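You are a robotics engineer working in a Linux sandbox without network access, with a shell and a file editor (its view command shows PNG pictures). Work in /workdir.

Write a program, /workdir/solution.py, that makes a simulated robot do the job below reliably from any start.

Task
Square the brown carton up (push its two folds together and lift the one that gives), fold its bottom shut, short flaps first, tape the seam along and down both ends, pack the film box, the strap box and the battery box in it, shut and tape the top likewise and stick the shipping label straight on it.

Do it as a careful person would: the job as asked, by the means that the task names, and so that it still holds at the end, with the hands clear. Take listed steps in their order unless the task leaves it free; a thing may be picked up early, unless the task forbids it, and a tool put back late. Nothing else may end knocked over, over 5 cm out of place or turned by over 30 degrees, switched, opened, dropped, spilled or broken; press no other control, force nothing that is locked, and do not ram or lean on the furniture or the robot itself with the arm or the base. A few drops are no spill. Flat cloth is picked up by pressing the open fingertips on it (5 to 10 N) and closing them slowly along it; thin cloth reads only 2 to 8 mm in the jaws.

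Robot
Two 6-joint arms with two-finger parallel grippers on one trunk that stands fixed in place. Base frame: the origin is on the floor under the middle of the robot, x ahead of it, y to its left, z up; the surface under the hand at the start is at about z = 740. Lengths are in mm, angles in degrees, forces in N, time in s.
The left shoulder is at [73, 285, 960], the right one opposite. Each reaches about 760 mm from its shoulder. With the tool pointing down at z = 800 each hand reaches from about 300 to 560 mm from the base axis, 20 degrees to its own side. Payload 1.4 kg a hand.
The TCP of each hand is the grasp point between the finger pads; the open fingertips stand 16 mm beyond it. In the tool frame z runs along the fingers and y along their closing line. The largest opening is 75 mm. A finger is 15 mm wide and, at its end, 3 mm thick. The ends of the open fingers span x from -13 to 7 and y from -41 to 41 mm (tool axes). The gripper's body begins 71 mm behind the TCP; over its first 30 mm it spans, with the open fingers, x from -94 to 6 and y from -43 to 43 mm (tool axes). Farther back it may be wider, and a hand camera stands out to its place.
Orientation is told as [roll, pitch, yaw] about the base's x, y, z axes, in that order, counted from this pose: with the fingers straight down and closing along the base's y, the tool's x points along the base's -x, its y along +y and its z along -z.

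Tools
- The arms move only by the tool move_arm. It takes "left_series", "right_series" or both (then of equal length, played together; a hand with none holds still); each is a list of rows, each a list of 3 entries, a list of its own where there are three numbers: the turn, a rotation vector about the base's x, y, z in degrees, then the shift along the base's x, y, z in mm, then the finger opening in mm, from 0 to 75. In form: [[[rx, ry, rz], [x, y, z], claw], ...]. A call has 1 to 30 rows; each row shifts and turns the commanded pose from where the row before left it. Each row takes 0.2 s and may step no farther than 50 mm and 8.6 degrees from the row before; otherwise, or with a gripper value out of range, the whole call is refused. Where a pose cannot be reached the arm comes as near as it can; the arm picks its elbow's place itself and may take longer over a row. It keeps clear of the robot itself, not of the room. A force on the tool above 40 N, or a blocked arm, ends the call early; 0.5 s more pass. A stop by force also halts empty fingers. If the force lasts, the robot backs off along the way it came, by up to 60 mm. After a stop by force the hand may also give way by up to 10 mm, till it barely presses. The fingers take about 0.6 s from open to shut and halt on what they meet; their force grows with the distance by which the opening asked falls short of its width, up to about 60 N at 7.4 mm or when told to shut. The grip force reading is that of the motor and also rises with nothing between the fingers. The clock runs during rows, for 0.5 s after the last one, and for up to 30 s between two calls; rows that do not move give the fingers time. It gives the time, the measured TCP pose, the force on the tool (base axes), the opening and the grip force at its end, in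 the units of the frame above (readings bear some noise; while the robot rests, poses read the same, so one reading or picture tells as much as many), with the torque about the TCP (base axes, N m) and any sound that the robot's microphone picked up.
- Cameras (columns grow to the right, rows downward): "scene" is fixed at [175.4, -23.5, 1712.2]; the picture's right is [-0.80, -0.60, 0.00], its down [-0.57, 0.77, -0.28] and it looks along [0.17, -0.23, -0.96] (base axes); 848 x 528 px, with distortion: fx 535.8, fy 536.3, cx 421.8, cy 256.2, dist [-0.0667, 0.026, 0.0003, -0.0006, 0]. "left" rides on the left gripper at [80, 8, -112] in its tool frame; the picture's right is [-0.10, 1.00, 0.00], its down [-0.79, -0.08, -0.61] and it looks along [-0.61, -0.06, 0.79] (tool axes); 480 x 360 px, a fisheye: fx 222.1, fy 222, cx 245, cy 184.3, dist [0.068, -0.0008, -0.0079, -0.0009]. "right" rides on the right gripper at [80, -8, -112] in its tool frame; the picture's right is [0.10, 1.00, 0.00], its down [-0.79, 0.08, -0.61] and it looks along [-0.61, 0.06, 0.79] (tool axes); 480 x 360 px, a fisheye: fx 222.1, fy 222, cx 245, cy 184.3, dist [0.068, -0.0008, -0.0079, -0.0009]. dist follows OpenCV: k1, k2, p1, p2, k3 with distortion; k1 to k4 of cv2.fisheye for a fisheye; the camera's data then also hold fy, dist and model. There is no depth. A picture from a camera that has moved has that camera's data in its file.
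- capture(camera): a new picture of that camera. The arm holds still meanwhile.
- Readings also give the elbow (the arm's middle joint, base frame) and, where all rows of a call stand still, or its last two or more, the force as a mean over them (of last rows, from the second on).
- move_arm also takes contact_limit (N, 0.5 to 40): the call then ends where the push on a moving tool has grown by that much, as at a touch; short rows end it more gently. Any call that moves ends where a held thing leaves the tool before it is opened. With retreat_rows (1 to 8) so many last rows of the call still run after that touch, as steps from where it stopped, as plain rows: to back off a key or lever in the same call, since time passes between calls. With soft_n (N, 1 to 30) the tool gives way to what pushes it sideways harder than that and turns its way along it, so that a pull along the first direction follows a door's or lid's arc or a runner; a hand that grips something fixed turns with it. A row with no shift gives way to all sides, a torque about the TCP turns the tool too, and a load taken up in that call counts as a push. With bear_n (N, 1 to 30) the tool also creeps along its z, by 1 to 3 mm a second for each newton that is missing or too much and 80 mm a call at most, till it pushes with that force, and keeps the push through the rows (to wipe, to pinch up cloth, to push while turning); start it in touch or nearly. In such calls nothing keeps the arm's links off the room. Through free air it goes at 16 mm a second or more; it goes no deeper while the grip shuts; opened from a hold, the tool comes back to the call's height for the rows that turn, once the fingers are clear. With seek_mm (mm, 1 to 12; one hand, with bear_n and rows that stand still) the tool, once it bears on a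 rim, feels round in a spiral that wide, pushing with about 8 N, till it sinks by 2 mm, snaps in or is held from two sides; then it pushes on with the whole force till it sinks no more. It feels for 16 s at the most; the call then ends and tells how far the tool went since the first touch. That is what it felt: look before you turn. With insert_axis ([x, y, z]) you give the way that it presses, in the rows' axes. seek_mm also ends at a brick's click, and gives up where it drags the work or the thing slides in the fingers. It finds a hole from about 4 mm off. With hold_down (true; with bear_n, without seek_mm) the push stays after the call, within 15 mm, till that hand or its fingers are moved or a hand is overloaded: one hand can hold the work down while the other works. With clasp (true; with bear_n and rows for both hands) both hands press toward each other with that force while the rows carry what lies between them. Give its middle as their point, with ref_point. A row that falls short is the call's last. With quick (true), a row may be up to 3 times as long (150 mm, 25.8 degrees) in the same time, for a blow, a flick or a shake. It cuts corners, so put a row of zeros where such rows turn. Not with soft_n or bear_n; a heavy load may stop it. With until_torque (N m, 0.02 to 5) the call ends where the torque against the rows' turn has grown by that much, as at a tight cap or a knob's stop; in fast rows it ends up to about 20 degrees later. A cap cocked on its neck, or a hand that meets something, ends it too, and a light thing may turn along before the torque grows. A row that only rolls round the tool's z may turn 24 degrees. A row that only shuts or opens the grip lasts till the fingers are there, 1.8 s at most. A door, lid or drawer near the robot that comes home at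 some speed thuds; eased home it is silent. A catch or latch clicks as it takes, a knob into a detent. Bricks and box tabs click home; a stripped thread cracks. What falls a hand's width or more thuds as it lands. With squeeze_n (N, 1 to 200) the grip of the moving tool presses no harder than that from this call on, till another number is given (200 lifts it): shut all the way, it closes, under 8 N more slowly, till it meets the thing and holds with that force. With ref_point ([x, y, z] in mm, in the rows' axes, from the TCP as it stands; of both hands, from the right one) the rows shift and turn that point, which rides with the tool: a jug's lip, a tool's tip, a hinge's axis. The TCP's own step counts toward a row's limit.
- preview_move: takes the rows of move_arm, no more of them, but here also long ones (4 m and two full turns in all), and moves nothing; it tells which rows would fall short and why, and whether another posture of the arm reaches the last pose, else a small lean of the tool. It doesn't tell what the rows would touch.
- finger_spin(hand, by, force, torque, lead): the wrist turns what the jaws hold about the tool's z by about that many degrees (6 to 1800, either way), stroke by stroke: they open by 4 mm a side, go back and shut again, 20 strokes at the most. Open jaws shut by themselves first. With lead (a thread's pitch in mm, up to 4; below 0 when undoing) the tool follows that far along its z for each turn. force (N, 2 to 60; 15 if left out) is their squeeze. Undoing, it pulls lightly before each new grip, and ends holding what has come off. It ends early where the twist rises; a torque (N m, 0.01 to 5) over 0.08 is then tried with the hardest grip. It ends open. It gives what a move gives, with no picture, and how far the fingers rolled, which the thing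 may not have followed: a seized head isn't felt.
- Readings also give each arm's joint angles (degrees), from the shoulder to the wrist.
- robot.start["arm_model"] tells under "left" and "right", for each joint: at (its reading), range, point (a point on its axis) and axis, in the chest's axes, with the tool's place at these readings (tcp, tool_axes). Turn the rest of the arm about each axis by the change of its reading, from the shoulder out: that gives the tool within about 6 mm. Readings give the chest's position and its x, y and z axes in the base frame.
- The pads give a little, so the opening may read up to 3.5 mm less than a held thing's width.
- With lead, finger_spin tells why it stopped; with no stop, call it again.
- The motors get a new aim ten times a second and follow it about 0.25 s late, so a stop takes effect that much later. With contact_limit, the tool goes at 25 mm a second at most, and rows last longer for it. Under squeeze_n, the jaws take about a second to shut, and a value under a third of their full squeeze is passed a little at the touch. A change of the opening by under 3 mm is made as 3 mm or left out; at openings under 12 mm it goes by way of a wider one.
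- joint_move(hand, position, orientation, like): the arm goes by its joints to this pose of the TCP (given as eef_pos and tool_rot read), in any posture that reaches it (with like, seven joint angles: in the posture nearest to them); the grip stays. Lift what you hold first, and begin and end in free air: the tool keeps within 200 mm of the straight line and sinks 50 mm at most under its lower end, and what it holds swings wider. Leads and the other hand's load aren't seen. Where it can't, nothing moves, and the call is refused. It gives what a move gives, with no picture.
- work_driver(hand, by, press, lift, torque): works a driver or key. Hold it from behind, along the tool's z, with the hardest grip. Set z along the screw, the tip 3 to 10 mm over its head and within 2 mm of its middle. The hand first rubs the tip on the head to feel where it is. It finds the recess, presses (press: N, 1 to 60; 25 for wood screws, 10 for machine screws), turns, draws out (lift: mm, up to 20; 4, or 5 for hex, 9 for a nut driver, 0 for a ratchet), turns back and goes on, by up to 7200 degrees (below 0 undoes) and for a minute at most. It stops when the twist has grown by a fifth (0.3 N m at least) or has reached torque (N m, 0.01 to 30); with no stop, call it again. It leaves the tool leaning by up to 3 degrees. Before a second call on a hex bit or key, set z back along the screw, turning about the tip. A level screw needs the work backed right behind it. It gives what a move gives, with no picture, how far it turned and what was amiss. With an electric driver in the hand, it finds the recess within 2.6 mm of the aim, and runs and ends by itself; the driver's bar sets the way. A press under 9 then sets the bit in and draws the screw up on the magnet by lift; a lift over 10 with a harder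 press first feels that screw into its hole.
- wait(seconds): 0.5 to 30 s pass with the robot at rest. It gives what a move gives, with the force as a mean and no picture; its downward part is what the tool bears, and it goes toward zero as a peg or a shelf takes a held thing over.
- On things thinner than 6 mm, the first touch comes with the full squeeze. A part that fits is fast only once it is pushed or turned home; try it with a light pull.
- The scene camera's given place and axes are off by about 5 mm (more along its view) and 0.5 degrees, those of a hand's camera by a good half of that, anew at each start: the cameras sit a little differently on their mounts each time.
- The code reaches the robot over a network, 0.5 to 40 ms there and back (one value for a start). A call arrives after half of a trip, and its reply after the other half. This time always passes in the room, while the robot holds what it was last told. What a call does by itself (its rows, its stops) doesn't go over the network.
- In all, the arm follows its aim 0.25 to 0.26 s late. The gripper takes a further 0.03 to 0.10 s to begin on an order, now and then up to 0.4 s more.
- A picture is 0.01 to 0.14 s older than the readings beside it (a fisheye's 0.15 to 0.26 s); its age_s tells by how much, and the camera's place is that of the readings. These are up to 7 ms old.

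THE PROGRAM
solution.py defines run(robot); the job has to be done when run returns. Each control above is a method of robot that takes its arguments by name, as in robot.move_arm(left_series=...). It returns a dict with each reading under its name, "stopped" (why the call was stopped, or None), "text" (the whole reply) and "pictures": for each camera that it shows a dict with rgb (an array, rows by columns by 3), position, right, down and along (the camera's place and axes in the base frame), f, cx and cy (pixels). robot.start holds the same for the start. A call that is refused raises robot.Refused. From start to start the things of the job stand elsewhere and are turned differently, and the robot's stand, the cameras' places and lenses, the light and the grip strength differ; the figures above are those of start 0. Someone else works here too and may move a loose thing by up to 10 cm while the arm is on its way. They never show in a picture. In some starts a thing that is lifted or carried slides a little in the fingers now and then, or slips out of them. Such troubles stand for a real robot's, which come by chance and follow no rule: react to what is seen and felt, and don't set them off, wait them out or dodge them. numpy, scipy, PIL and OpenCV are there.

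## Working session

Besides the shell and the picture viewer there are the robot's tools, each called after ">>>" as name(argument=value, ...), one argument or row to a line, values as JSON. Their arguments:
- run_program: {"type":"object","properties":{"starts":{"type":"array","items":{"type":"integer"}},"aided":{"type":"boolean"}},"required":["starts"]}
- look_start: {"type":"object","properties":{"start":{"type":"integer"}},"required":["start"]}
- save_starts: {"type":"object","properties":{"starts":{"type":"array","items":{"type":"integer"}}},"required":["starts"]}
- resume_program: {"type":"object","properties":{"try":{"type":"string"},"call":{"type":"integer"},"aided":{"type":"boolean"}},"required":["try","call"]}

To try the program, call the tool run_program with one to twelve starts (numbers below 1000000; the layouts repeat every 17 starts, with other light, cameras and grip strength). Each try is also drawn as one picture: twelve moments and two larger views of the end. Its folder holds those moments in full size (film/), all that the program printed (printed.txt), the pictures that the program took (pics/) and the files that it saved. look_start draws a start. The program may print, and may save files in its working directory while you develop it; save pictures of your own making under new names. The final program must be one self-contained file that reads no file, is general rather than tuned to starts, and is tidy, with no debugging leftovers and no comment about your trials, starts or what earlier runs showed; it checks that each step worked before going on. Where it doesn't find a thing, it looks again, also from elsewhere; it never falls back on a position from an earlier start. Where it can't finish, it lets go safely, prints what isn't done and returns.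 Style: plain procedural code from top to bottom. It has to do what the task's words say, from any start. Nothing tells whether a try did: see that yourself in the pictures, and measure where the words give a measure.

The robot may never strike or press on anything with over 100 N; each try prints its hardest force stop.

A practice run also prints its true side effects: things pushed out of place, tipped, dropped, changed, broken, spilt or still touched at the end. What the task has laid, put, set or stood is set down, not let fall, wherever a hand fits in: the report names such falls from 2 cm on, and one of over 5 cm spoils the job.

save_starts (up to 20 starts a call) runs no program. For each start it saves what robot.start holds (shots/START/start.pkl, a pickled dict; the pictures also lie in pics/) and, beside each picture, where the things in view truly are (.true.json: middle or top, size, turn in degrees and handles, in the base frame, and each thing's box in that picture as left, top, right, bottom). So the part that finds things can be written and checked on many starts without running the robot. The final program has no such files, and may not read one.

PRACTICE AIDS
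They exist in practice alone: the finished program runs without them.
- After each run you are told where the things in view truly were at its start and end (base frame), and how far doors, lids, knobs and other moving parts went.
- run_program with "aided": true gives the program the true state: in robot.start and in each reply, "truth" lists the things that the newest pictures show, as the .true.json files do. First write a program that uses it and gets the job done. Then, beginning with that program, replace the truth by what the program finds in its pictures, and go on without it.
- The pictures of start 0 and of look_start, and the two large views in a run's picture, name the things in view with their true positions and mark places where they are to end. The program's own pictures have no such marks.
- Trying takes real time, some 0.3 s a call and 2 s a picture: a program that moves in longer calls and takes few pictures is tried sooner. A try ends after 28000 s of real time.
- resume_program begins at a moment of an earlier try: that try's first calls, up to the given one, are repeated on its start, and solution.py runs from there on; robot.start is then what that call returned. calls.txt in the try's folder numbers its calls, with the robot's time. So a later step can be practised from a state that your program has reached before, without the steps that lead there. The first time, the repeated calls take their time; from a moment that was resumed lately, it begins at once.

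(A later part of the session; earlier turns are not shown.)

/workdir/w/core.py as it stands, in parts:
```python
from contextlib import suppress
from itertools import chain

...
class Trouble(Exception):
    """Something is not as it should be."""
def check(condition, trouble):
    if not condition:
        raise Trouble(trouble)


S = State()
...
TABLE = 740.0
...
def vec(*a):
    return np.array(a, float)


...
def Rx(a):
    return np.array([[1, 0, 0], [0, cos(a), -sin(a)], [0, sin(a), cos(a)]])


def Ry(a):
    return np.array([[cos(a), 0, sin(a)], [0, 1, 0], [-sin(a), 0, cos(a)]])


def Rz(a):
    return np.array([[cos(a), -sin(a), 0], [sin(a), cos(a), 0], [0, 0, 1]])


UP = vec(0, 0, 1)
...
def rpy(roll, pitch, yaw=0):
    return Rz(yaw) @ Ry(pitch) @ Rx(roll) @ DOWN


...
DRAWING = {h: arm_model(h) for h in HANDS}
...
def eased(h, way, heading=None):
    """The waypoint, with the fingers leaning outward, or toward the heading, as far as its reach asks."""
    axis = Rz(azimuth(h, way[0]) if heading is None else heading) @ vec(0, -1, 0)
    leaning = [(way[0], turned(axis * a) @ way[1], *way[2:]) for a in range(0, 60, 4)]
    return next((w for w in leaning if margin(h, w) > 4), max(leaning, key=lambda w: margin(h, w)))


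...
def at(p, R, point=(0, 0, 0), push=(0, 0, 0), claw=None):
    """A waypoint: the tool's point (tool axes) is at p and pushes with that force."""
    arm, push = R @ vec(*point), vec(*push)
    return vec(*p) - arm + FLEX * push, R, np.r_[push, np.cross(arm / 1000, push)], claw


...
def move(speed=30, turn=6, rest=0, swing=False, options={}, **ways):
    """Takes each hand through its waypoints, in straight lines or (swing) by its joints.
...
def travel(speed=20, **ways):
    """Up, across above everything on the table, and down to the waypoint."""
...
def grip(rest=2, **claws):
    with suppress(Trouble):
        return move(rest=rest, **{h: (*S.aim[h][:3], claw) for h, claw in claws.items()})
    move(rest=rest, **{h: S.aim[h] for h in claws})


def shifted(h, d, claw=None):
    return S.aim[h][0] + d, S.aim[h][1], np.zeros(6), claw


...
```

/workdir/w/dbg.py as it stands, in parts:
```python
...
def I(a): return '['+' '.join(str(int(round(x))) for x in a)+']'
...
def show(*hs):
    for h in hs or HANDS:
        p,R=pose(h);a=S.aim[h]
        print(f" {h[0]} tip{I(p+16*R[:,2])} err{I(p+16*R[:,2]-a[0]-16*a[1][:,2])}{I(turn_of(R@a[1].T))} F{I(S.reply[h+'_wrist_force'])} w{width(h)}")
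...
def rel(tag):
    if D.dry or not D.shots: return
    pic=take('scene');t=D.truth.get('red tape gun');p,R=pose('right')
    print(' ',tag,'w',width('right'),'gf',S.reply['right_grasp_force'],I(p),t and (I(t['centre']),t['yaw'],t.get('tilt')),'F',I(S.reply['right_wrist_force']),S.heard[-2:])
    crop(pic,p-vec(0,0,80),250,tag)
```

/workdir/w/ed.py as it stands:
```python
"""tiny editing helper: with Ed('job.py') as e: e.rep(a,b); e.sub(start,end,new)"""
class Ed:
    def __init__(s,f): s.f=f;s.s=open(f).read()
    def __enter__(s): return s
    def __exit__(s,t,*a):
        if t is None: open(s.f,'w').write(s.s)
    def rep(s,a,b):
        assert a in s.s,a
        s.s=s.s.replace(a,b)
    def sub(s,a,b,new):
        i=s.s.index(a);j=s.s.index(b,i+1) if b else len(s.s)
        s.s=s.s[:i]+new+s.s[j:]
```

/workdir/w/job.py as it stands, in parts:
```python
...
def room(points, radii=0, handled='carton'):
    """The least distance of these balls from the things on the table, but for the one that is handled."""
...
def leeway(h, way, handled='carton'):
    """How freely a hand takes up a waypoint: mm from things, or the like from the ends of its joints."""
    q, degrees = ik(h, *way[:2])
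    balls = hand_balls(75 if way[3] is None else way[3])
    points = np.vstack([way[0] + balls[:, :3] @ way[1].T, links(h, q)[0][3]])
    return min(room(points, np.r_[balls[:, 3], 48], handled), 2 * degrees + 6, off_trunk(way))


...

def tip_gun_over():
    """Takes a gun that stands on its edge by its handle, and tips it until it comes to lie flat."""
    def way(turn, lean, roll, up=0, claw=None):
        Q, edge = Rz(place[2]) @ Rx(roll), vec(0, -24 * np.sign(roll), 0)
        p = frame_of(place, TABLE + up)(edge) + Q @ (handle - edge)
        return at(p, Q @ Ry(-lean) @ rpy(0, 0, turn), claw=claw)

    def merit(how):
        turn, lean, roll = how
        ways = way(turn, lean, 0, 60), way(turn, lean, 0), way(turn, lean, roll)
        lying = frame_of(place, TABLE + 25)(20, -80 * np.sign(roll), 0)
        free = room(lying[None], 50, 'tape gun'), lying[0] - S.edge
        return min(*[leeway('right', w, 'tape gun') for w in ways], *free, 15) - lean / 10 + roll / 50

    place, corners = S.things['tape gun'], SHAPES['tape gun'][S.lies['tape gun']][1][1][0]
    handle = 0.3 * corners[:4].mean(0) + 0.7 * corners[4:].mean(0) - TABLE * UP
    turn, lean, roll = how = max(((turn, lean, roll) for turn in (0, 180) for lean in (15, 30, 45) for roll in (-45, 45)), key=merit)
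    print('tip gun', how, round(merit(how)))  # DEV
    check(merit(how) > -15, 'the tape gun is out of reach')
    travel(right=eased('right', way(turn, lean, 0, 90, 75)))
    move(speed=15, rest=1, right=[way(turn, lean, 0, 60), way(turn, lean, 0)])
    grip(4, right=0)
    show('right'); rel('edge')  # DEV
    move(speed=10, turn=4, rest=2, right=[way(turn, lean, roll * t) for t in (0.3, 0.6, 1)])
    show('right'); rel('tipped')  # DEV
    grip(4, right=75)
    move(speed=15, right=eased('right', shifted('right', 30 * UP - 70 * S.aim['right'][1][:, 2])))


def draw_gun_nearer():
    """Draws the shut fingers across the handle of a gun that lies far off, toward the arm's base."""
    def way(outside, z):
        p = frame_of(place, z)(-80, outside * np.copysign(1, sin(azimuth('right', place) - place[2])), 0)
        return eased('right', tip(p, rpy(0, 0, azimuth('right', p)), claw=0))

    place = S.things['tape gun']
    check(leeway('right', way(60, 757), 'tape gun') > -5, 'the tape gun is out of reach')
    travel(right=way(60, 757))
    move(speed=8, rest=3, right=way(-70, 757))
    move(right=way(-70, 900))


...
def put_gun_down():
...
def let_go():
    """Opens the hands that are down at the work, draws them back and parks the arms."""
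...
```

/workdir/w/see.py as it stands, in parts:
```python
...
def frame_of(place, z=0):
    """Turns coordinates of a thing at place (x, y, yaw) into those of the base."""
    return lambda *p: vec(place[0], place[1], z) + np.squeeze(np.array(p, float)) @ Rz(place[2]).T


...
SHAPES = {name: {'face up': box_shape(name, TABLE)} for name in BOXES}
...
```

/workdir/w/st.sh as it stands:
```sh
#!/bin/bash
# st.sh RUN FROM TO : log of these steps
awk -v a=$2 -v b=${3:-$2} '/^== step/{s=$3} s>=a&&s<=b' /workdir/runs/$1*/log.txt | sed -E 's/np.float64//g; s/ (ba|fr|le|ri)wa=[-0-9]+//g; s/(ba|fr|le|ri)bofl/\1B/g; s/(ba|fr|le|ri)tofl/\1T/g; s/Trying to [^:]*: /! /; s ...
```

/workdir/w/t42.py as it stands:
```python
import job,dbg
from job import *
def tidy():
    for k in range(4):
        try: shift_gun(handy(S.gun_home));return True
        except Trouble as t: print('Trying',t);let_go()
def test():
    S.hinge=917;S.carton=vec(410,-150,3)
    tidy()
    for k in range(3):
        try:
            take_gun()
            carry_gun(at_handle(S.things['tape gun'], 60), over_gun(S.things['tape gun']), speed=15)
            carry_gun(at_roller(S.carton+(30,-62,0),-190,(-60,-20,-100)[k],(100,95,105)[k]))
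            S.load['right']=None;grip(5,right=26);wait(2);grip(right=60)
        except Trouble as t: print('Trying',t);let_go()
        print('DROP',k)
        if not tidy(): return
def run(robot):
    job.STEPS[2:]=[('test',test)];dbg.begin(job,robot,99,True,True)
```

```bash
cd /workdir/w; cat > t48.py <<'E'
from job import *
S.arm=dict(DRAWING);S.edge=150;S.carton=vec(410,-150,3);S.things={}
corners=SHAPES['tape gun']['on its roll'][1][1][0]
handle = 0.3 * corners[:4].mean(0) + 0.7 * corners[4:].mean(0) - TABLE * UP;print(handle)
for place in (vec(477,-603,94),vec(496,-562,115),vec(515,-626,87),vec(436,-650,99),vec(464,-455,92)):
    def way(turn, lean, roll, up=0, claw=None):
        Q, edge = Rz(place[2]) @ Rx(roll), vec(0, -24 * np.sign(roll), 0)
        p = frame_of(place, TABLE + up)(edge) + Q @ (handle - edge)
        return at(p, Q @ Ry(-lean) @ rpy(0, 0, turn), claw=claw)
    for turn in (0,180):
      for lean in (-15,0,15):
        print(place,turn,lean,[ (I(q),round(m)) for q,m in (ik('right',*w[:2]) for w in (way(turn,lean,0,60),way(turn,lean,0),way(turn,lean,-45)))])
E
python3 t48.py
```

```text
[-65.1  -0.   40.8]
[ 477. -603.   94.] 0 -15 [('[-34 57 56 58 102 -129]', -11), ('[-34 62 61 48 102 -129]', -11), ('[-47 44 114 -21 69 -126]', -8)]
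[ 477. -603.   94.] 0 0 [('[-38 77 14 90 90 -132]', -14), ('[-38 77 27 76 90 -132]', -14), ('[-52 46 102 3 54 -136]', -18)]
[ 477. -603.   94.] 0 15 [('[-41 77 14 100 79 -136]', -41), ('[-41 83 14 94 79 -136]', -33), ('[-55 54 81 34 44 -151]', -33)]
[ 477. -603.   94.] 180 -15 [('[-41 77 14 79 101 44]', -19), ('[-41 83 14 73 101 44]', -11), ('[-55 50 94 -5 63 47]', 61)]
[ 477. -603.   94.] 180 0 [('[-44 78 14 88 90 42]', -54), ('[-44 84 14 82 90 42]', -47), ('[-57 60 72 22 52 38]', 50)]
[ 477. -603.   94.] 180 15 [('[-47 81 14 97 81 38]', -88), ('[-47 86 14 92 81 38]', -83), ('[-58 86 22 65 44 25]', 1)]
[ 496. -562.  115.] 0 -15 [('[-30 53 64 51 99 -146]', -28), ('[-30 58 69 41 99 -146]', -28), ('[-45 47 104 -6 56 -143]', -25)]
[ 496. -562.  115.] 0 0 [('[-32 77 14 90 90 -147]', -29), ('[-32 74 32 74 90 -147]', -29), ('[-49 54 84 26 47 -157]', -39)]
[ 496. -562.  115.] 0 15 [('[-35 77 14 102 83 -151]', -47), ('[-35 83 14 96 83 -151]', -39), ('[-50 71 49 67 43 -174]', -56)]
[ 496. -562.  115.] 180 -15 [('[-35 77 14 77 98 29]', -20), ('[-35 83 14 70 98 29]', -12), ('[-50 59 75 14 53 32]', 51)]
[ 496. -562.  115.] 180 0 [('[-37 78 14 88 90 28]', -63), ('[-37 84 14 82 90 28]', -55), ('[-51 79 32 55 47 19]', 5)]
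[ 496. -562.  115.] 180 15 [('[-39 81 14 99 83 26]', -103), ('[-39 86 14 94 83 26]', -97), ('[-51 90 14 84 43 5]', -50)]
[ 515. -626.   87.] 0 -15 [('[-34 79 14 80 103 -122]', -10), ('[-34 85 14 73 103 -122]', -4), ('[-43 48 105 -18 76 -118]', 0)]
[ 515. -626.   87.] 0 0 [('[-37 78 14 89 90 -124]', -39), ('[-37 84 14 83 90 -124]', -31), ('[-48 50 95 0 60 -126]', -8)]
[ 515. -626.   87.] 0 15 [('[-41 78 14 98 78 -129]', -69), ('[-41 84 14 92 78 -129]', -62), ('[-52 57 78 26 47 -138]', -20)]
[ 515. -626.   87.] 180 -15 [('[-41 77 14 79 102 51]', -50), ('[-41 83 14 74 102 51]', -42), ('[-52 54 88 -5 70 55]', 63)]
[ 515. -626.   87.] 180 0 [('[-44 79 14 88 90 49]', -81), ('[-44 84 14 82 90 49]', -74), ('[-55 63 67 18 56 48]', 44)]
[ 515. -626.   87.] 180 15 [('[-47 81 14 96 79 45]', -111), ('[-47 86 14 91 79 45]', -106), ('[-57 90 14 61 45 36]', -3)]
[ 436. -650.   99.] 0 -15 [('[-41 55 60 53 99 -141]', -23), ('[-41 60 65 43 99 -141]', -23), ('[-56 47 106 -10 59 -139]', -21)]
[ 436. -650.   99.] 0 0 [('[-44 77 14 90 90 -143]', -25), ('[-44 78 24 78 90 -143]', -25), ('[-60 52 88 20 49 -152]', -34)]
[ 436. -650.   99.] 0 15 [('[-47 77 14 101 82 -147]', -48), ('[-47 83 14 95 82 -147]', -40), ('[-62 66 57 59 43 -168]', -50)]
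[ 436. -650.   99.] 180 -15 [('[-47 77 14 77 98 33]', -23), ('[-47 83 14 71 98 33]', -14), ('[-62 57 79 9 56 36]', 54)]
[ 436. -650.   99.] 180 0 [('[-49 78 14 88 90 32]', -64), ('[-49 84 14 82 90 32]', -56), ('[-63 73 45 45 48 24]', 15)]
[ 436. -650.   99.] 180 15 [('[-51 81 14 98 83 29]', -102), ('[-51 86 14 93 83 29]', -97), ('[-63 89 14 80 43 10]', -40)]
[ 464. -455.   92.] 0 -15 [('[-18 39 88 47 104 -111]', 7), ('[-18 46 92 37 104 -111]', 7), ('[-28 33 142 -42 83 -111]', 7)]
[ 464. -455.   92.] 0 0 [('[-24 43 78 60 90 -116]', 2), ('[-24 48 83 49 90 -116]', 2), ('[-36 30 137 -26 64 -119]', -1)]
[ 464. -455.   92.] 0 15 [('[-28 50 63 74 77 -121]', -3), ('[-28 55 69 64 77 -121]', -3), ('[-42 33 126 -3 49 -131]', -13)]
[ 464. -455.   92.] 180 -15 [('[-28 45 73 55 103 59]', 33), ('[-28 50 78 44 103 59]', 44), ('[-42 33 132 -30 73 59]', 43)]
[ 464. -455.   92.] 180 0 [('[-33 55 56 69 90 55]', 19), ('[-33 59 63 59 90 55]', 29), ('[-47 38 120 -11 58 51]', 55)]
[ 464. -455.   92.] 180 15 [('[-37 73 26 91 78 50]', -3), ('[-37 73 38 78 78 50]', 9), ('[-49 46 103 12 46 40]', 44)]
```

```bash
cd /workdir/w; python3 - <<'E'
from ed import Ed
with Ed('job.py') as e:
    e.sub("def tip_gun_over():","def draw_gun_nearer(",'''def tip_gun_over():
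    """Takes a gun that stands on its edge by its handle, and tips it until it comes to lie flat."""
    def ways(turn, lean, roll):
        side = np.sign(roll)
        edge, stages = vec(0, -24 * side, 0), ((roll, 0, 80), (roll, 0, 0), (40 * side, 25, 0), (50 * side, 50, 0))
        return [at(frame_of(place, TABLE + up)(edge + Rx(tipped * side) @ (handle - edge)),
                   Rz(place[2]) @ Rx(rolled) @ Ry(-lean) @ rpy(0, 0, turn)) for rolled, tipped, up in stages]

    def merit(how):
        lying = frame_of(place, TABLE + 25)(20, -80 * np.sign(how[2]), 0)
        free = room(lying[None], 50, 'tape gun'), lying[0] - S.edge
        return min(*[leeway('right', way, 'tape gun') for way in ways(*how)], *free, 15) - how[1] / 20 - abs(how[2]) / 20

    place, corners = S.things['tape gun'], SHAPES['tape gun'][S.lies['tape gun']][1][1][0]
    handle = 0.3 * corners[:4].mean(0) + 0.7 * corners[4:].mean(0) - TABLE * UP
    how = max(product((0, 180), (5, 20, 40), (-40, -25, -10, 10, 25, 40)), key=merit)
    print('tip gun', how, round(merit(how)))  # DEV
    check(merit(how) > -20, 'the tape gun is out of reach')
    above, down, *tipping = ways(*how)
    travel(right=at(*above[:2], claw=75))
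    move(speed=15, rest=1, right=down)
    grip(4, right=0)
    show('right'); rel('edge')  # DEV
    move(speed=10, turn=4, rest=2, right=tipping)
    show('right'); rel('tipped')  # DEV
    grip(4, right=75)
    move(speed=15, right=eased('right', shifted('right', 30 * UP - 70 * S.aim['right'][1][:, 2])))


''')
with Ed('core.py') as e:
    e.rep("from itertools import chain","from itertools import chain, product")
E
cat > t48.py <<'E'
import job
from job import *
S.arm=dict(DRAWING);S.edge=150;S.carton=vec(410,-150,3);S.lies={'tape gun':'on its roll'}
def stop(**k): raise Trouble('x')
job.travel=stop
for lie in ('on its roll','on its nose'):
  for place in (vec(477,-603,94),vec(496,-562,115),vec(515,-626,87),vec(436,-650,99),vec(464,-455,92),vec(386,-620,-96),vec(383,-451,85),vec(255,-514,63),vec(560,-600,30),vec(500,-550,160),vec(400,-500,-150)):
    S.things={'tape gun':place};S.lies['tape gun']=lie;print(I(place),end=' ')
    try: tip_gun_over()
    except Trouble: pass
E
python3 t48.py
```

```text
[477 -603 94] tip gun (180, 5, -40) 13
[496 -562 115] tip gun (180, 5, -40) -53
[515 -626 87] tip gun (180, 5, -40) -1
[436 -650 99] tip gun (180, 5, -40) -39
[464 -455 92] tip gun (180, 5, -10) 14
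[386 -620 -96] tip gun (0, 5, 10) 14
[383 -451 85] tip gun (180, 5, -10) 14
[255 -514 63] tip gun (180, 5, -10) 14
[560 -600 30] tip gun (180, 5, -10) 14
[500 -550 160] tip gun (0, 5, 40) -105
[400 -500 -150] tip gun (180, 40, 40) -4
[477 -603 94] tip gun (180, 5, -40) 13
[496 -562 115] tip gun (180, 5, -40) -44
[515 -626 87] tip gun (180, 5, -40) -3
[436 -650 99] tip gun (180, 5, -40) -32
[464 -455 92] tip gun (180, 5, -10) 14
[386 -620 -96] tip gun (0, 5, 10) 14
[383 -451 85] tip gun (180, 5, -10) 14
[255 -514 63] tip gun (180, 5, -10) 14
[560 -600 30] tip gun (0, 5, -40) 13
[500 -550 160] tip gun (0, 5, 40) -105
[400 -500 -150] tip gun (180, 5, 10) -28
```

```bash
cd /workdir/w; sed -i 's/product((0, 180), (5, 20, 40), (-40, -25, -10, 10, 25, 40))/product((0, 180), (-15, 0, 20, 40), (-45, -25, -10, 10, 25, 45))/; s|\*free, 15) - how\[1\] / 20 - abs(how\[2\]) / 20|*free, 15) - abs(how[1]) / 10 - abs(how[2]) / 20|; s/(40 \* side, 25, 0), (50 \* side, 50, 0)/(45 * side, 30, 0), (50 * side, 50, 0)/' job.py; python3 t48.py | head -11; python3 - <<'E'
from ed import Ed
with Ed('t42.py') as e:
    e.rep("        except Trouble as t: print('Trying',t);let_go()\n        print('DROP',k)","        except Trouble as t:\n            print('Trying',t)\n            with suppress(Trouble): put_gun_down()\n            let_go()\n        print('DROP',k)")
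E
```

```text
[477 -603 94] tip gun (180, 0, -45) 13
[496 -562 115] tip gun (180, -15, -25) 12
[515 -626 87] tip gun (180, 0, -45) 13
[436 -650 99] tip gun (180, -15, -25) 12
[464 -455 92] tip gun (180, 0, -10) 14
[386 -620 -96] tip gun (0, 0, 10) 14
[383 -451 85] tip gun (180, 0, -10) 14
[255 -514 63] tip gun (180, 0, -10) 14
[560 -600 30] tip gun (180, 0, -10) 14
[500 -550 160] tip gun (180, -15, 45) -26
[400 -500 -150] tip gun (180, -15, 10) 6
```

>>> run_program(
  starts=[57,68,111],
  aided=true,
)

```text
start 57: the program ran to its end; ended at 598 s after 297 calls; force stops 0; side effects: none; picture: runs/108_start57/film.png
truly, at the start (base frame, mm): brown carton middle [400.0, -205.0, 742.0], turned -90.0 degrees; film box middle [585.0, -34.0, 759.0], turned -140.0 degrees; brown carton inside top [355.0, -205.0, 818.0], turned -90.0 degrees; strap box middle [379.0, -10.0, 760.0], turned -82.0 degrees; battery box middle [251.0, 42.0, 755.0], turned 142.0 degrees; shipping label middle [505.0, 100.0, 815.0], turned -90.0 degrees; brown carton back bottom flap middle [311.0, -355.0, 751.0], turned to 0.0 degrees (shut 90.0, open 0.0); brown carton front bottom flap middle [311.0, -205.0, 742.0], turned to 0.0 degrees (shut 90.0, open 0.0); brown carton left bottom flap middle [315.0, -170.0, 748.0], turned to 0.0 degrees (shut 90.0, open 0.0); brown carton back wall middle [400.0, -355.0, 751.0], turned to 178.0 degrees (shut 90.0, open 0.0); brown carton left wall middle [400.0, -170.0, 748.0], turned to 2.0 degrees (shut 90.0, open 0.0); brown carton back top flap middle [489.0, -355.0, 751.0], turned to 0.0 degrees (shut 90.0, open 0.0); brown carton front top flap middle [489.0, -205.0, 742.0], turned to 0.0 degrees (shut 90.0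, open 0.0); brown carton left top flap middle [485.0, -170.0, 748.0], turned to 0.0 degrees (shut 90.0, open 0.0); label feeder middle [531.0, 100.0, 777.0], turned -90.0 degrees; red tape gun middle [414.0, -616.0, 769.0], turned 10.0 degrees
truly, at the end (base frame, mm): brown carton middle [382.0, -168.0, 742.0], turned -84.0 degrees; film box middle [585.0, -34.0, 759.0], turned -140.0 degrees; brown carton inside top [338.0, -172.0, 819.0], turned -84.0 degrees; strap box middle [379.0, -7.0, 760.0], turned -85.0 degrees; battery box middle [251.0, 42.0, 755.0], turned 142.0 degrees; shipping label middle [505.0, 100.0, 815.0], turned -90.0 degrees
truly, parts that move: brown carton back bottom flap turns from 90 (shut) to 0 (open) degrees: 0 at the start, 0 to 0.4 on the way, 0.4 at the end; brown carton front bottom flap turns from 90 (shut) to 0 (open) degrees: 0 at the start, -0.1 to 0 on the way, -0 at the end; brown carton left bottom flap turns from 90 (shut) to 0 (open) degrees: 0 at the start, 0 to 0.4 on the way, 0.4 at the end; brown carton back wall turns from 90 (shut) to 0 (open) degrees: 178 at the start, 178 to 178 on the way, 178 at the end; brown carton left wall turns from 90 (shut) to 0 (open) degrees: 2 at the start, 2 to 2 on the way, 2 at the end; brown carton back top flap turns from 90 (shut) to 0 (open) degrees: 0 at the start, 0 to 0.4 on the way, 0.2 at the end; brown carton front top flap turns from 90 (shut) to 0 (open) degrees: 0 at the start, 0 to 0.3 on the way, 0.1 at the end; brown carton left top flap turns from 90 (shut) to 0 (open) degrees: 0 at the start, 0 to 0.2 on the way, 0.2 at the end

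start 68: the program ran to its end; ended at 543 s after 275 calls; force stops 1, the hardest at 40 N; side effects: none; picture: runs/108_start68/film.png
truly, at the start (base frame, mm): brown carton middle [317.0, -256.0, 742.0], turned -66.0 degrees; film box middle [485.0, -88.0, 759.0], turned 177.0 degrees; brown carton inside top [276.0, -274.0, 818.0], turned -66.0 degrees; strap box middle [314.0, -70.0, 760.0], turned 33.0 degrees; battery box middle [304.0, 76.0, 755.0], turned 45.0 degrees; shipping label middle [493.0, 83.0, 815.0], turned -116.0 degrees; brown carton back bottom flap middle [298.0, -429.0, 751.0], turned to 0.0 degrees (shut 90.0, open 0.0); brown carton back wall middle [379.0, -392.0, 751.0], turned to 178.0 degrees (shut 90.0, open 0.0); brown carton front bottom flap middle [236.0, -293.0, 742.0], turned to 0.0 degrees (shut 90.0, open 0.0); brown carton back top flap middle [460.0, -355.0, 751.0], turned to 0.0 degrees (shut 90.0, open 0.0); brown carton left bottom flap middle [225.0, -259.0, 748.0], turned to 0.0 degrees (shut 90.0, open 0.0); brown carton left wall middle [302.0, -224.0, 748.0], turned to 2.0 degrees (shut 90.0, open 0.0); brown carton front top flap middle [398.0, -219.0, 742.0], turned to 0.0 degrees (shut 90.0, open 0.0); brown carton left top flap middle [380.0, -189.0, 748.0], turned to 0.0 degrees (shut 90.0, open 0.0); red tape gun middle [364.0, -666.0, 769.0], turned 10.0 degrees; label feeder middle [516.0, 72.0, 777.0], turned -116.0 degrees
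truly, at the end (base frame, mm): brown carton middle [302.0, -237.0, 742.0], turned -62.0 degrees; film box middle [485.0, -88.0, 759.0], turned 177.0 degrees; brown carton inside top [263.0, -258.0, 818.0], turned -62.0 degrees; strap box middle [314.0, -70.0, 760.0], turned 33.0 degrees; battery box middle [304.0, 76.0, 755.0], turned 45.0 degrees; shipping label middle [493.0, 83.0, 815.0], turned -116.0 degrees; brown carton back bottom flap middle [295.0, -411.0, 751.0], turned to 0.5 degrees (shut 90.0, open 0.0)
truly, parts that move: brown carton back bottom flap turns from 90 (shut) to 0 (open) degrees: 0 at the start, 0 to 0.5 on the way, 0.5 at the end; brown carton back wall turns from 90 (shut) to 0 (open) degrees: 178 at the start, 178 to 178 on the way, 178 at the end; brown carton front bottom flap turns from 90 (shut) to 0 (open) degrees: 0 at the start, -0.1 to 0.6 on the way, 0.3 at the end; brown carton back top flap turns from 90 (shut) to 0 (open) degrees: 0 at the start, -0.9 to 0.5 on the way, 0.4 at the end; brown carton left bottom flap turns from 90 (shut) to 0 (open) degrees: 0 at the start, -0.3 to 0.2 on the way, 0 at the end; brown carton left wall turns from 90 (shut) to 0 (open) degrees: 2 at the start, 2 to 2 on the way, 2 at the end; brown carton front top flap turns from 90 (shut) to 0 (open) degrees: 0 at the start, 0 to 0.8 on the way, 0.4 at the end; brown carton left top flap turns from 90 (shut) to 0 (open) degrees: 0 at the start, -0.4 to 0 on the way, -0 at the end

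start 111: the program ran to its end; ended at 572 s after 285 calls; force stops 0; side effects: none; picture: runs/108_start111/film.png
truly, at the start (base frame, mm): brown carton middle [290.0, -83.0, 742.0], turned -90.0 degrees; film box middle [482.0, 106.0, 759.0], turned 173.0 degrees; brown carton inside top [245.0, -83.0, 818.0], turned -90.0 degrees; strap box middle [348.0, 175.0, 760.0], turned 11.0 degrees; battery box middle [359.0, 276.0, 755.0], turned -166.0 degrees; shipping label middle [459.0, 227.0, 815.0], turned -96.0 degrees; label feeder middle [485.0, 224.0, 777.0], turned -96.0 degrees; brown carton left wall middle [290.0, -48.0, 748.0], turned to 2.0 degrees (shut 90.0, open 0.0); brown carton left bottom flap middle [205.0, -48.0, 748.0], turned to 0.0 degrees (shut 90.0, open 0.0); brown carton front bottom flap middle [201.0, -83.0, 742.0], turned to 0.0 degrees (shut 90.0, open 0.0); brown carton left top flap middle [375.0, -48.0, 748.0], turned to 0.0 degrees (shut 90.0, open 0.0); brown carton front top flap middle [379.0, -83.0, 742.0], turned to 0.0 degrees (shut 90.0, open 0.0); brown carton back wall middle [290.0, -233.0, 751.0], turned to 178.0 degrees (shut 90.0, open 0.0); brown carton back bottom flap middle [202.0, -233.0, 751.0], turned to 0.0 degrees (shut 90.0, open 0.0); brown carton back top flap middle [379.0, -233.0, 751.0], turned to 0.0 degrees (shut 90.0, open 0.0)
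truly, at the end (base frame, mm): brown carton middle [279.0, -68.0, 742.0], turned -88.0 degrees; film box middle [482.0, 106.0, 759.0], turned 173.0 degrees; brown carton inside top [235.0, -70.0, 818.0], turned -88.0 degrees; strap box middle [348.0, 175.0, 760.0], turned 11.0 degrees; battery box middle [359.0, 276.0, 755.0], turned -166.0 degrees; shipping label middle [459.0, 227.0, 815.0], turned -96.0 degrees
truly, parts that move: brown carton left wall turns from 90 (shut) to 0 (open) degrees: 2 at the start, 2 to 2 on the way, 2 at the end; brown carton left bottom flap turns from 90 (shut) to 0 (open) degrees: 0 at the start, 0 to 0 on the way, 0 at the end; brown carton front bottom flap turns from 90 (shut) to 0 (open) degrees: 0 at the start, 0 to 0 on the way, 0 at the end; brown carton left top flap turns from 90 (shut) to 0 (open) degrees: 0 at the start, 0 to 0 on the way, 0 at the end; brown carton front top flap turns from 90 (shut) to 0 (open) degrees: 0 at the start, 0 to 0 on the way, 0 at the end; brown carton back wall turns from 90 (shut) to 0 (open) degrees: 178 at the start, 178 to 178 on the way, 178 at the end; brown carton back bottom flap turns from 90 (shut) to 0 (open) degrees: 0 at the start, 0 to 0 on the way, 0 at the end; brown carton back top flap turns from 90 (shut) to 0 (open) degrees: 0 at the start, 0 to 0 on the way, 0 at the end
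```

```bash
cd /workdir/w; for s in 57 68 111; do echo "== $s"; sed -n '/== step 2/,$p' ../runs/108_start$s/log.txt | grep -v "^  hang\|^  over\|^  laid\|q0.2[0-9] \|q0.0\|r tip\|tape gun right\|tape gun left" | sed 's/  see tape gun//; s/UNREACH.*/UNREACH/' | uniq | cut -c1-110 | head -48; done
```

```text
== 57
== step 2 call 54 t 85.6
 scene [408 -608 11] q0.80  
DROP 0
 scene [481 -528 123] q0.59 on its roll 
tip gun (180, -15, -10) 13
  edge w 36.0 gf 54.8 [517 -584 782] ('[486 -534 790]', 124.0, 92) F [-1 1 4] []
  tipped w 33.9 gf 55.4 [482 -606 784] ('[448 -557 790]', 142.0, 139) F [1 -1 2] []
 scene [434 -553 145] q0.78 face down 
fetch gun True 180 0 12
 scene [434 -553 145] q0.78 face down 
 scene [440 -613 11] q0.80  
 scene [416 -598 12] q0.80  
DROP 1
 scene [472 -610 88] q0.55 on its roll 
tip gun (180, 0, -25) 14
  edge w 39.1 gf 54.5 [472 -676 780] ('[471 -610 791]', 95.0, 95) F [-1 0 4] []
  tipped w 39.1 gf 54.6 [433 -670 786] ('[430 -602 794]', 103.0, 120) F [4 -8 -1] []
 scene [390 -594 130] q0.76 face down 
fetch gun True 180 0 12
 scene [390 -594 130] q0.77 face down 
 scene [434 -614 11] q0.80  
 scene [416 -599 12] q0.80  
DROP 2
 scene [436 -385 100] q0.69 on its roll 
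tip gun (180, 0, -10) 14
  edge w 34.5 gf 55.2 [447 -449 778] ('[438 -383 799]', 103.0, 95) F [-2 0 4] []
  tipped w 33.9 gf 51.0 [408 -456 784] ('[388 -391 799]', 118.0, 137) F [2 0 4] []
 scene [367 -400 138] q0.75 face down 
fetch gun True 180 0 12
 scene [433 -613 12] q0.80  
 scene [414 -598 13] q0.80  
The carton is packed, taped and labelled.
END t 598.2 calls 297
== 68
== step 2 call 54 t 84.4
 scene [356 -659 11] q0.78  
DROP 0
 scene [472 -464 116] q0.77 on its roll 
tip gun (180, 0, -10) 14
  edge w 34.3 gf 59.7 [499 -524 781] ('[474 -469 798]', 118.0, 96) F [-4 2 4] []
  tipped w 33.8 gf 58.3 [465 -537 784] ('[432 -484 797]', 136.0, 138) F [3 -2 2] []
 scene [420 -530 141] q0.72 face down 
fetch gun True 180 0 12
 scene [402 -663 10] q0.78  
 scene [366 -644 12] q0.78  
DROP 1
 scene [479 -557 115] q0.78 on its roll 
tip gun (180, -15, -10) 13
  edge w 34.3 gf 54.1 [504 -616 781] ('[480 -560 792]', 118.0, 97) F [-1 0 6] []
  tipped w 33.8 gf 52.4 [467 -630 782] ('[440 -576 790]', 131.0, 138) F [0 -1 2] []
 scene [415 -572 141] q0.75 face down 
fetch gun True 180 0 12
 scene [415 -572 141] q0.75 face down 
 scene [383 -668 8] q0.78  
 scene [361 -648 12] q0.78  
DROP 2
 scene [451 -348 94] q0.57 on its roll 
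tip gun (0, 0, -10) 14
  edge w 35.4 gf 59.6 [481 -412 799] ('[480 -339 801]', 101.0, 97) F [0 0 10] []
  tipped w 34.3 gf 52.7 [425 -416 799] ('[429 -340 801]', 115.0, 139) F [4 2 4] []
 scene [432 -342 112] q0.71 face down 
fetch gun True 180 0 12
STOP row 1 (right hand): the force on the tool passed its limit at 40 N 
Trying an arm was stopped on its way
 scene [396 -663 12] q0.78  
 scene [366 -649 13] q0.78  
The carton is packed, taped and labelled.
END t 543.1 calls 275
== 111
== step 2 call 54 t 85.5
 scene [361 -512 11] q0.79  
DROP 0
 scene [478 -536 95] q0.60 on its roll 
tip gun (180, 0, -25) 14
  edge w 39.3 gf 53.4 [486 -602 783] ('[474 -537 791]', 101.0, 93) F [-4 5 3] []
  tipped w 39.2 gf 52.7 [447 -597 790] ('[431 -532 795]', 111.0, 120) F [4 -5 -1] []
 scene [400 -536 115] q0.77 face down 
fetch gun True 180 0 12
 scene [400 -536 115] q0.77 face down 
 scene [388 -536 8] q0.79  
 scene [367 -508 10] q0.79  
DROP 1
 scene [376 -606 136] q0.80 face down 
fetch gun True 180 0 12
 scene [377 -607 136] q0.78 face down 
 scene [404 -532 8] q0.79  
 scene [370 -508 10] q0.79  
DROP 2
 scene [432 -483 87] q0.64 on its roll 
tip gun (180, 0, -10) 14
  edge w 35.6 gf 54.8 [429 -548 782] ('[433 -484 790]', 88.0, 92) F [0 -2 5] []
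  tipped w 34.2 gf 47.4 [388 -542 784] ('[385 -477 791]', 104.0, 137) F [1 0 4] []
 scene [356 -468 132] q0.80 face down 
fetch gun True 180 0 12
 scene [417 -533 6] q0.79  
 scene [368 -506 10] q0.79  
The carton is packed, taped and labelled.
END t 571.5 calls 285
```

```bash
cd /workdir/w; grep -h "hub" ../runs/106_*/log.txt | sort | uniq -c | head -20; N=24 ./st.sh 106_start107 10 10; N=14 ./st.sh 106_start101 7 7; N=14 ./st.sh 106_start103 22 22;  N=24 ./st.sh 106_start104 16 16
```

```text
      1    hub 157 149
      1    hub 161 149
      2    hub 161 166
      1    hub 162 158
      1    hub 164 168
      1    hub 165 155
      1    hub 166 160
      1    hub 166 171
      1    hub 168 164
      1    hub 168 173
      2    hub 170 166
      1    hub 171 167
      1    hub 172 162
== step 10 call 263 t 549.3
  scene [422 -202 4] q0.84 standing  [501 -202 866] 94.0 90
  see tape gun right [414 -611 11] q0.84  true [412 -614 769] 11.0
 r tip[363 -640 752] err[0 -1 -1][0 0 0] F[0 1 4] w21.8
   hub 161 149
! the tape gun has slid in the fingers.
  see tape gun scene [416 -613 14] q0.73  
  scene [422 -202 4] q0.85 standing  [501 -202 866] 94.0 90
  see tape gun right [420 -615 14] q0.82  true [416 -618 769] 13.0
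 r tip[371 -645 750] err[1 -1 -3][0 0 0] F[0 -1 5] w21.8
   hub 165 155
! the tape gun has slid in the fingers.
  see tape gun scene [423 -616 16] q0.74  
  scene [421 -202 4] q0.85 standing  [501 -202 866] 94.0 90
  see tape gun right [425 -618 16] q0.83  true [423 -622 769] 15.0
 r tip[377 -651 752] err[1 -2 -1][0 0 0] F[-1 2 4] w21.8
 roller [1 -119 -39] [6 -10 -3] 21.8 1 left [2 -1 6] 49
 roller [5 -121 -25] [0 -7 -9] 21.8 1 left [3 -2 6] 48
 roller [8 -122 -6] [1 -8 -9] 21.8 2 left [3 -2 6] 47
 roller [9 -104 25] [2 -1 -7] 21.8 2 left [3 0 3] 47
 roller [5 -94 12] [1 -3 8] 21.8 3 left [3 0 2] 35
 roller [9 46 13] [-3 -4 -2] 21.8 6 left [2 1 2] 6
    taped  baB=90 frB=90 leB=90 leT=1 riB=92
heard ['heard: rip', 'heard: rip', 'heard: rip', 'heard: rip, rip, rip', 'heard: snap']
== step 7 call 161 t 338.3
  see tape gun scene [458 -512 11] q0.78  
  scene [416 -153 1] q0.87 standing  [344 -152 866] -89.0 90
  see tape gun right [462 -512 11] q0.65  true [464 -516 769] 10.0
 r tip[409 -541 751] err[-2 -2 -3][-1 0 -1] F[-1 -1 4] w21.8
 l tip[417 -80 922] err[2 -2 0][0 -2 0] F[1 1 12] w61.8
    hold  baB=82 baT=1 frB=86 leB=90 riB=94 [342 -153 866] -88.0 90
 roller [3 -93 12] [-3 -2 6] 21.8 1 left [0 -2 -5] 36
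 roller [9 48 13] [-3 -4 -2] 21.8 4 left [0 -3 -5] 6
    taped  baB=90 baT=1 frB=90 leB=90 riB=94 [342 -153 866] -88.0 90
heard ['heard: rip', 'heard: rip, rip, rip', 'heard: snap']
   bare 0.025 0.016
 roller [-1 -120 -41] [4 -10 -2] 21.8 1 left [1 -1 2] 46
 roller [5 -121 -26] [1 -7 -9] 21.8 2 left [0 -2 2] 52
== step 22 call 640 t 1373.6
  scene [432 -180 -90] q0.92 standing  [430 -108 792] 1.0 90
 l tip[485 -64 813] err[1 2 0][0 0 0] F[-8 3 2] w0.0
 r tip[377 -305 813] err[1 -4 0][-2 0 0] F[5 -1 -2] w0.0
    spun  baB=90 baT=90 frT=90 leT=90 riT=90 [400 -120 792] -48.0 90
  scene [341 -164 -137] q0.95 standing  [400 -120 792] -48.0 90
! it has not turned.
  scene [341 -164 -137] q0.94 standing  [400 -120 792] -48.0 90
 l tip[420 -60 808] err[0 6 -5][1 1 1] F[-7 4 2] w0.0
 r tip[312 -306 812] err[0 -5 -1][-2 0 0] F[5 0 0] w0.0
    spun  baB=90 baT=90 frT=90 leT=90 riT=90 [437 -180 792] -87.0 90
  scene [359 -178 -177] q0.95 standing  [437 -180 792] -87.0 90
clasp {'left': (10, 45), 'right': (-10, 55)} [91 82] 8.5
  P [359 -178 801] 0 theta -0 mid [360 -182 792] grip [-1 12] [7 8] Fy [10 -13]
== step 16 call 489 t 1001.6
  scene [418 -231 1] q0.49 standing  [353 -242 792] 91.0 89
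  right [424 -227 6] q0.67 standing  baB=90 frB=90 leB=90 leT=1 riB=90 [353 -242 792] 91.0 89
  left [428 -242 -3] q0.75 standing  [353 -242 792] 91.0 89
clasp {'left': (-55, 55), 'right': (-20, 55)} [67 97] 8.5
  P [428 -242 801] 0 theta 180 mid [430 -242 794] grip [13 -16] [-19 -1] Fy [13 -13]
STOP row 10 (left hand): the arm was blocked
! an arm was stopped on its way.
  scene [422 -195 1] q0.49 standing  [357 -204 792] 91.0 89
  right [425 -190 2] q0.71 standing  baB=90 frB=90 leB=90 leT=1 riB=90 [357 -204 792] 91.0 89
```

```bash
cd /workdir/w; cat build.py; python3 build.py; wc final.py; awk 'length>120' final.py | wc -l; grep -h "^heard" ../runs/099_*/log.txt ../runs/106_*/log.txt | grep -vc snap;  grep -h "^heard" ../runs/099_*/log.txt ../runs/106_*/log.txt | wc -l; python3 -m pyflakes final.py 2>&1 | head; python3 -m pycodestyle --version; python3 -m black --version
```

```text
"""core + see + job -> /workdir/final.py (self-contained)"""
import re,sys
out=[]
for f in ('core.py','see.py','job.py'):
    out.append('\n'.join(l for l in open('/workdir/w/'+f).read().split('\n') if '# DEV' not in l).strip('\n'))
s='\n\n\n'.join(out)+'\n'
open(sys.argv[1] if sys.argv[1:] else '/workdir/w/final.py','w').write(s)
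print(len(s.split('\n')),'lines; longest',max(map(len,s.split('\n'))))
1760 lines; longest 150
 1759 10748 78580 final.py
35
0
129
python3.13: No module named pyflakes
python3.13: No module named pycodestyle
python3.13: No module named black
```

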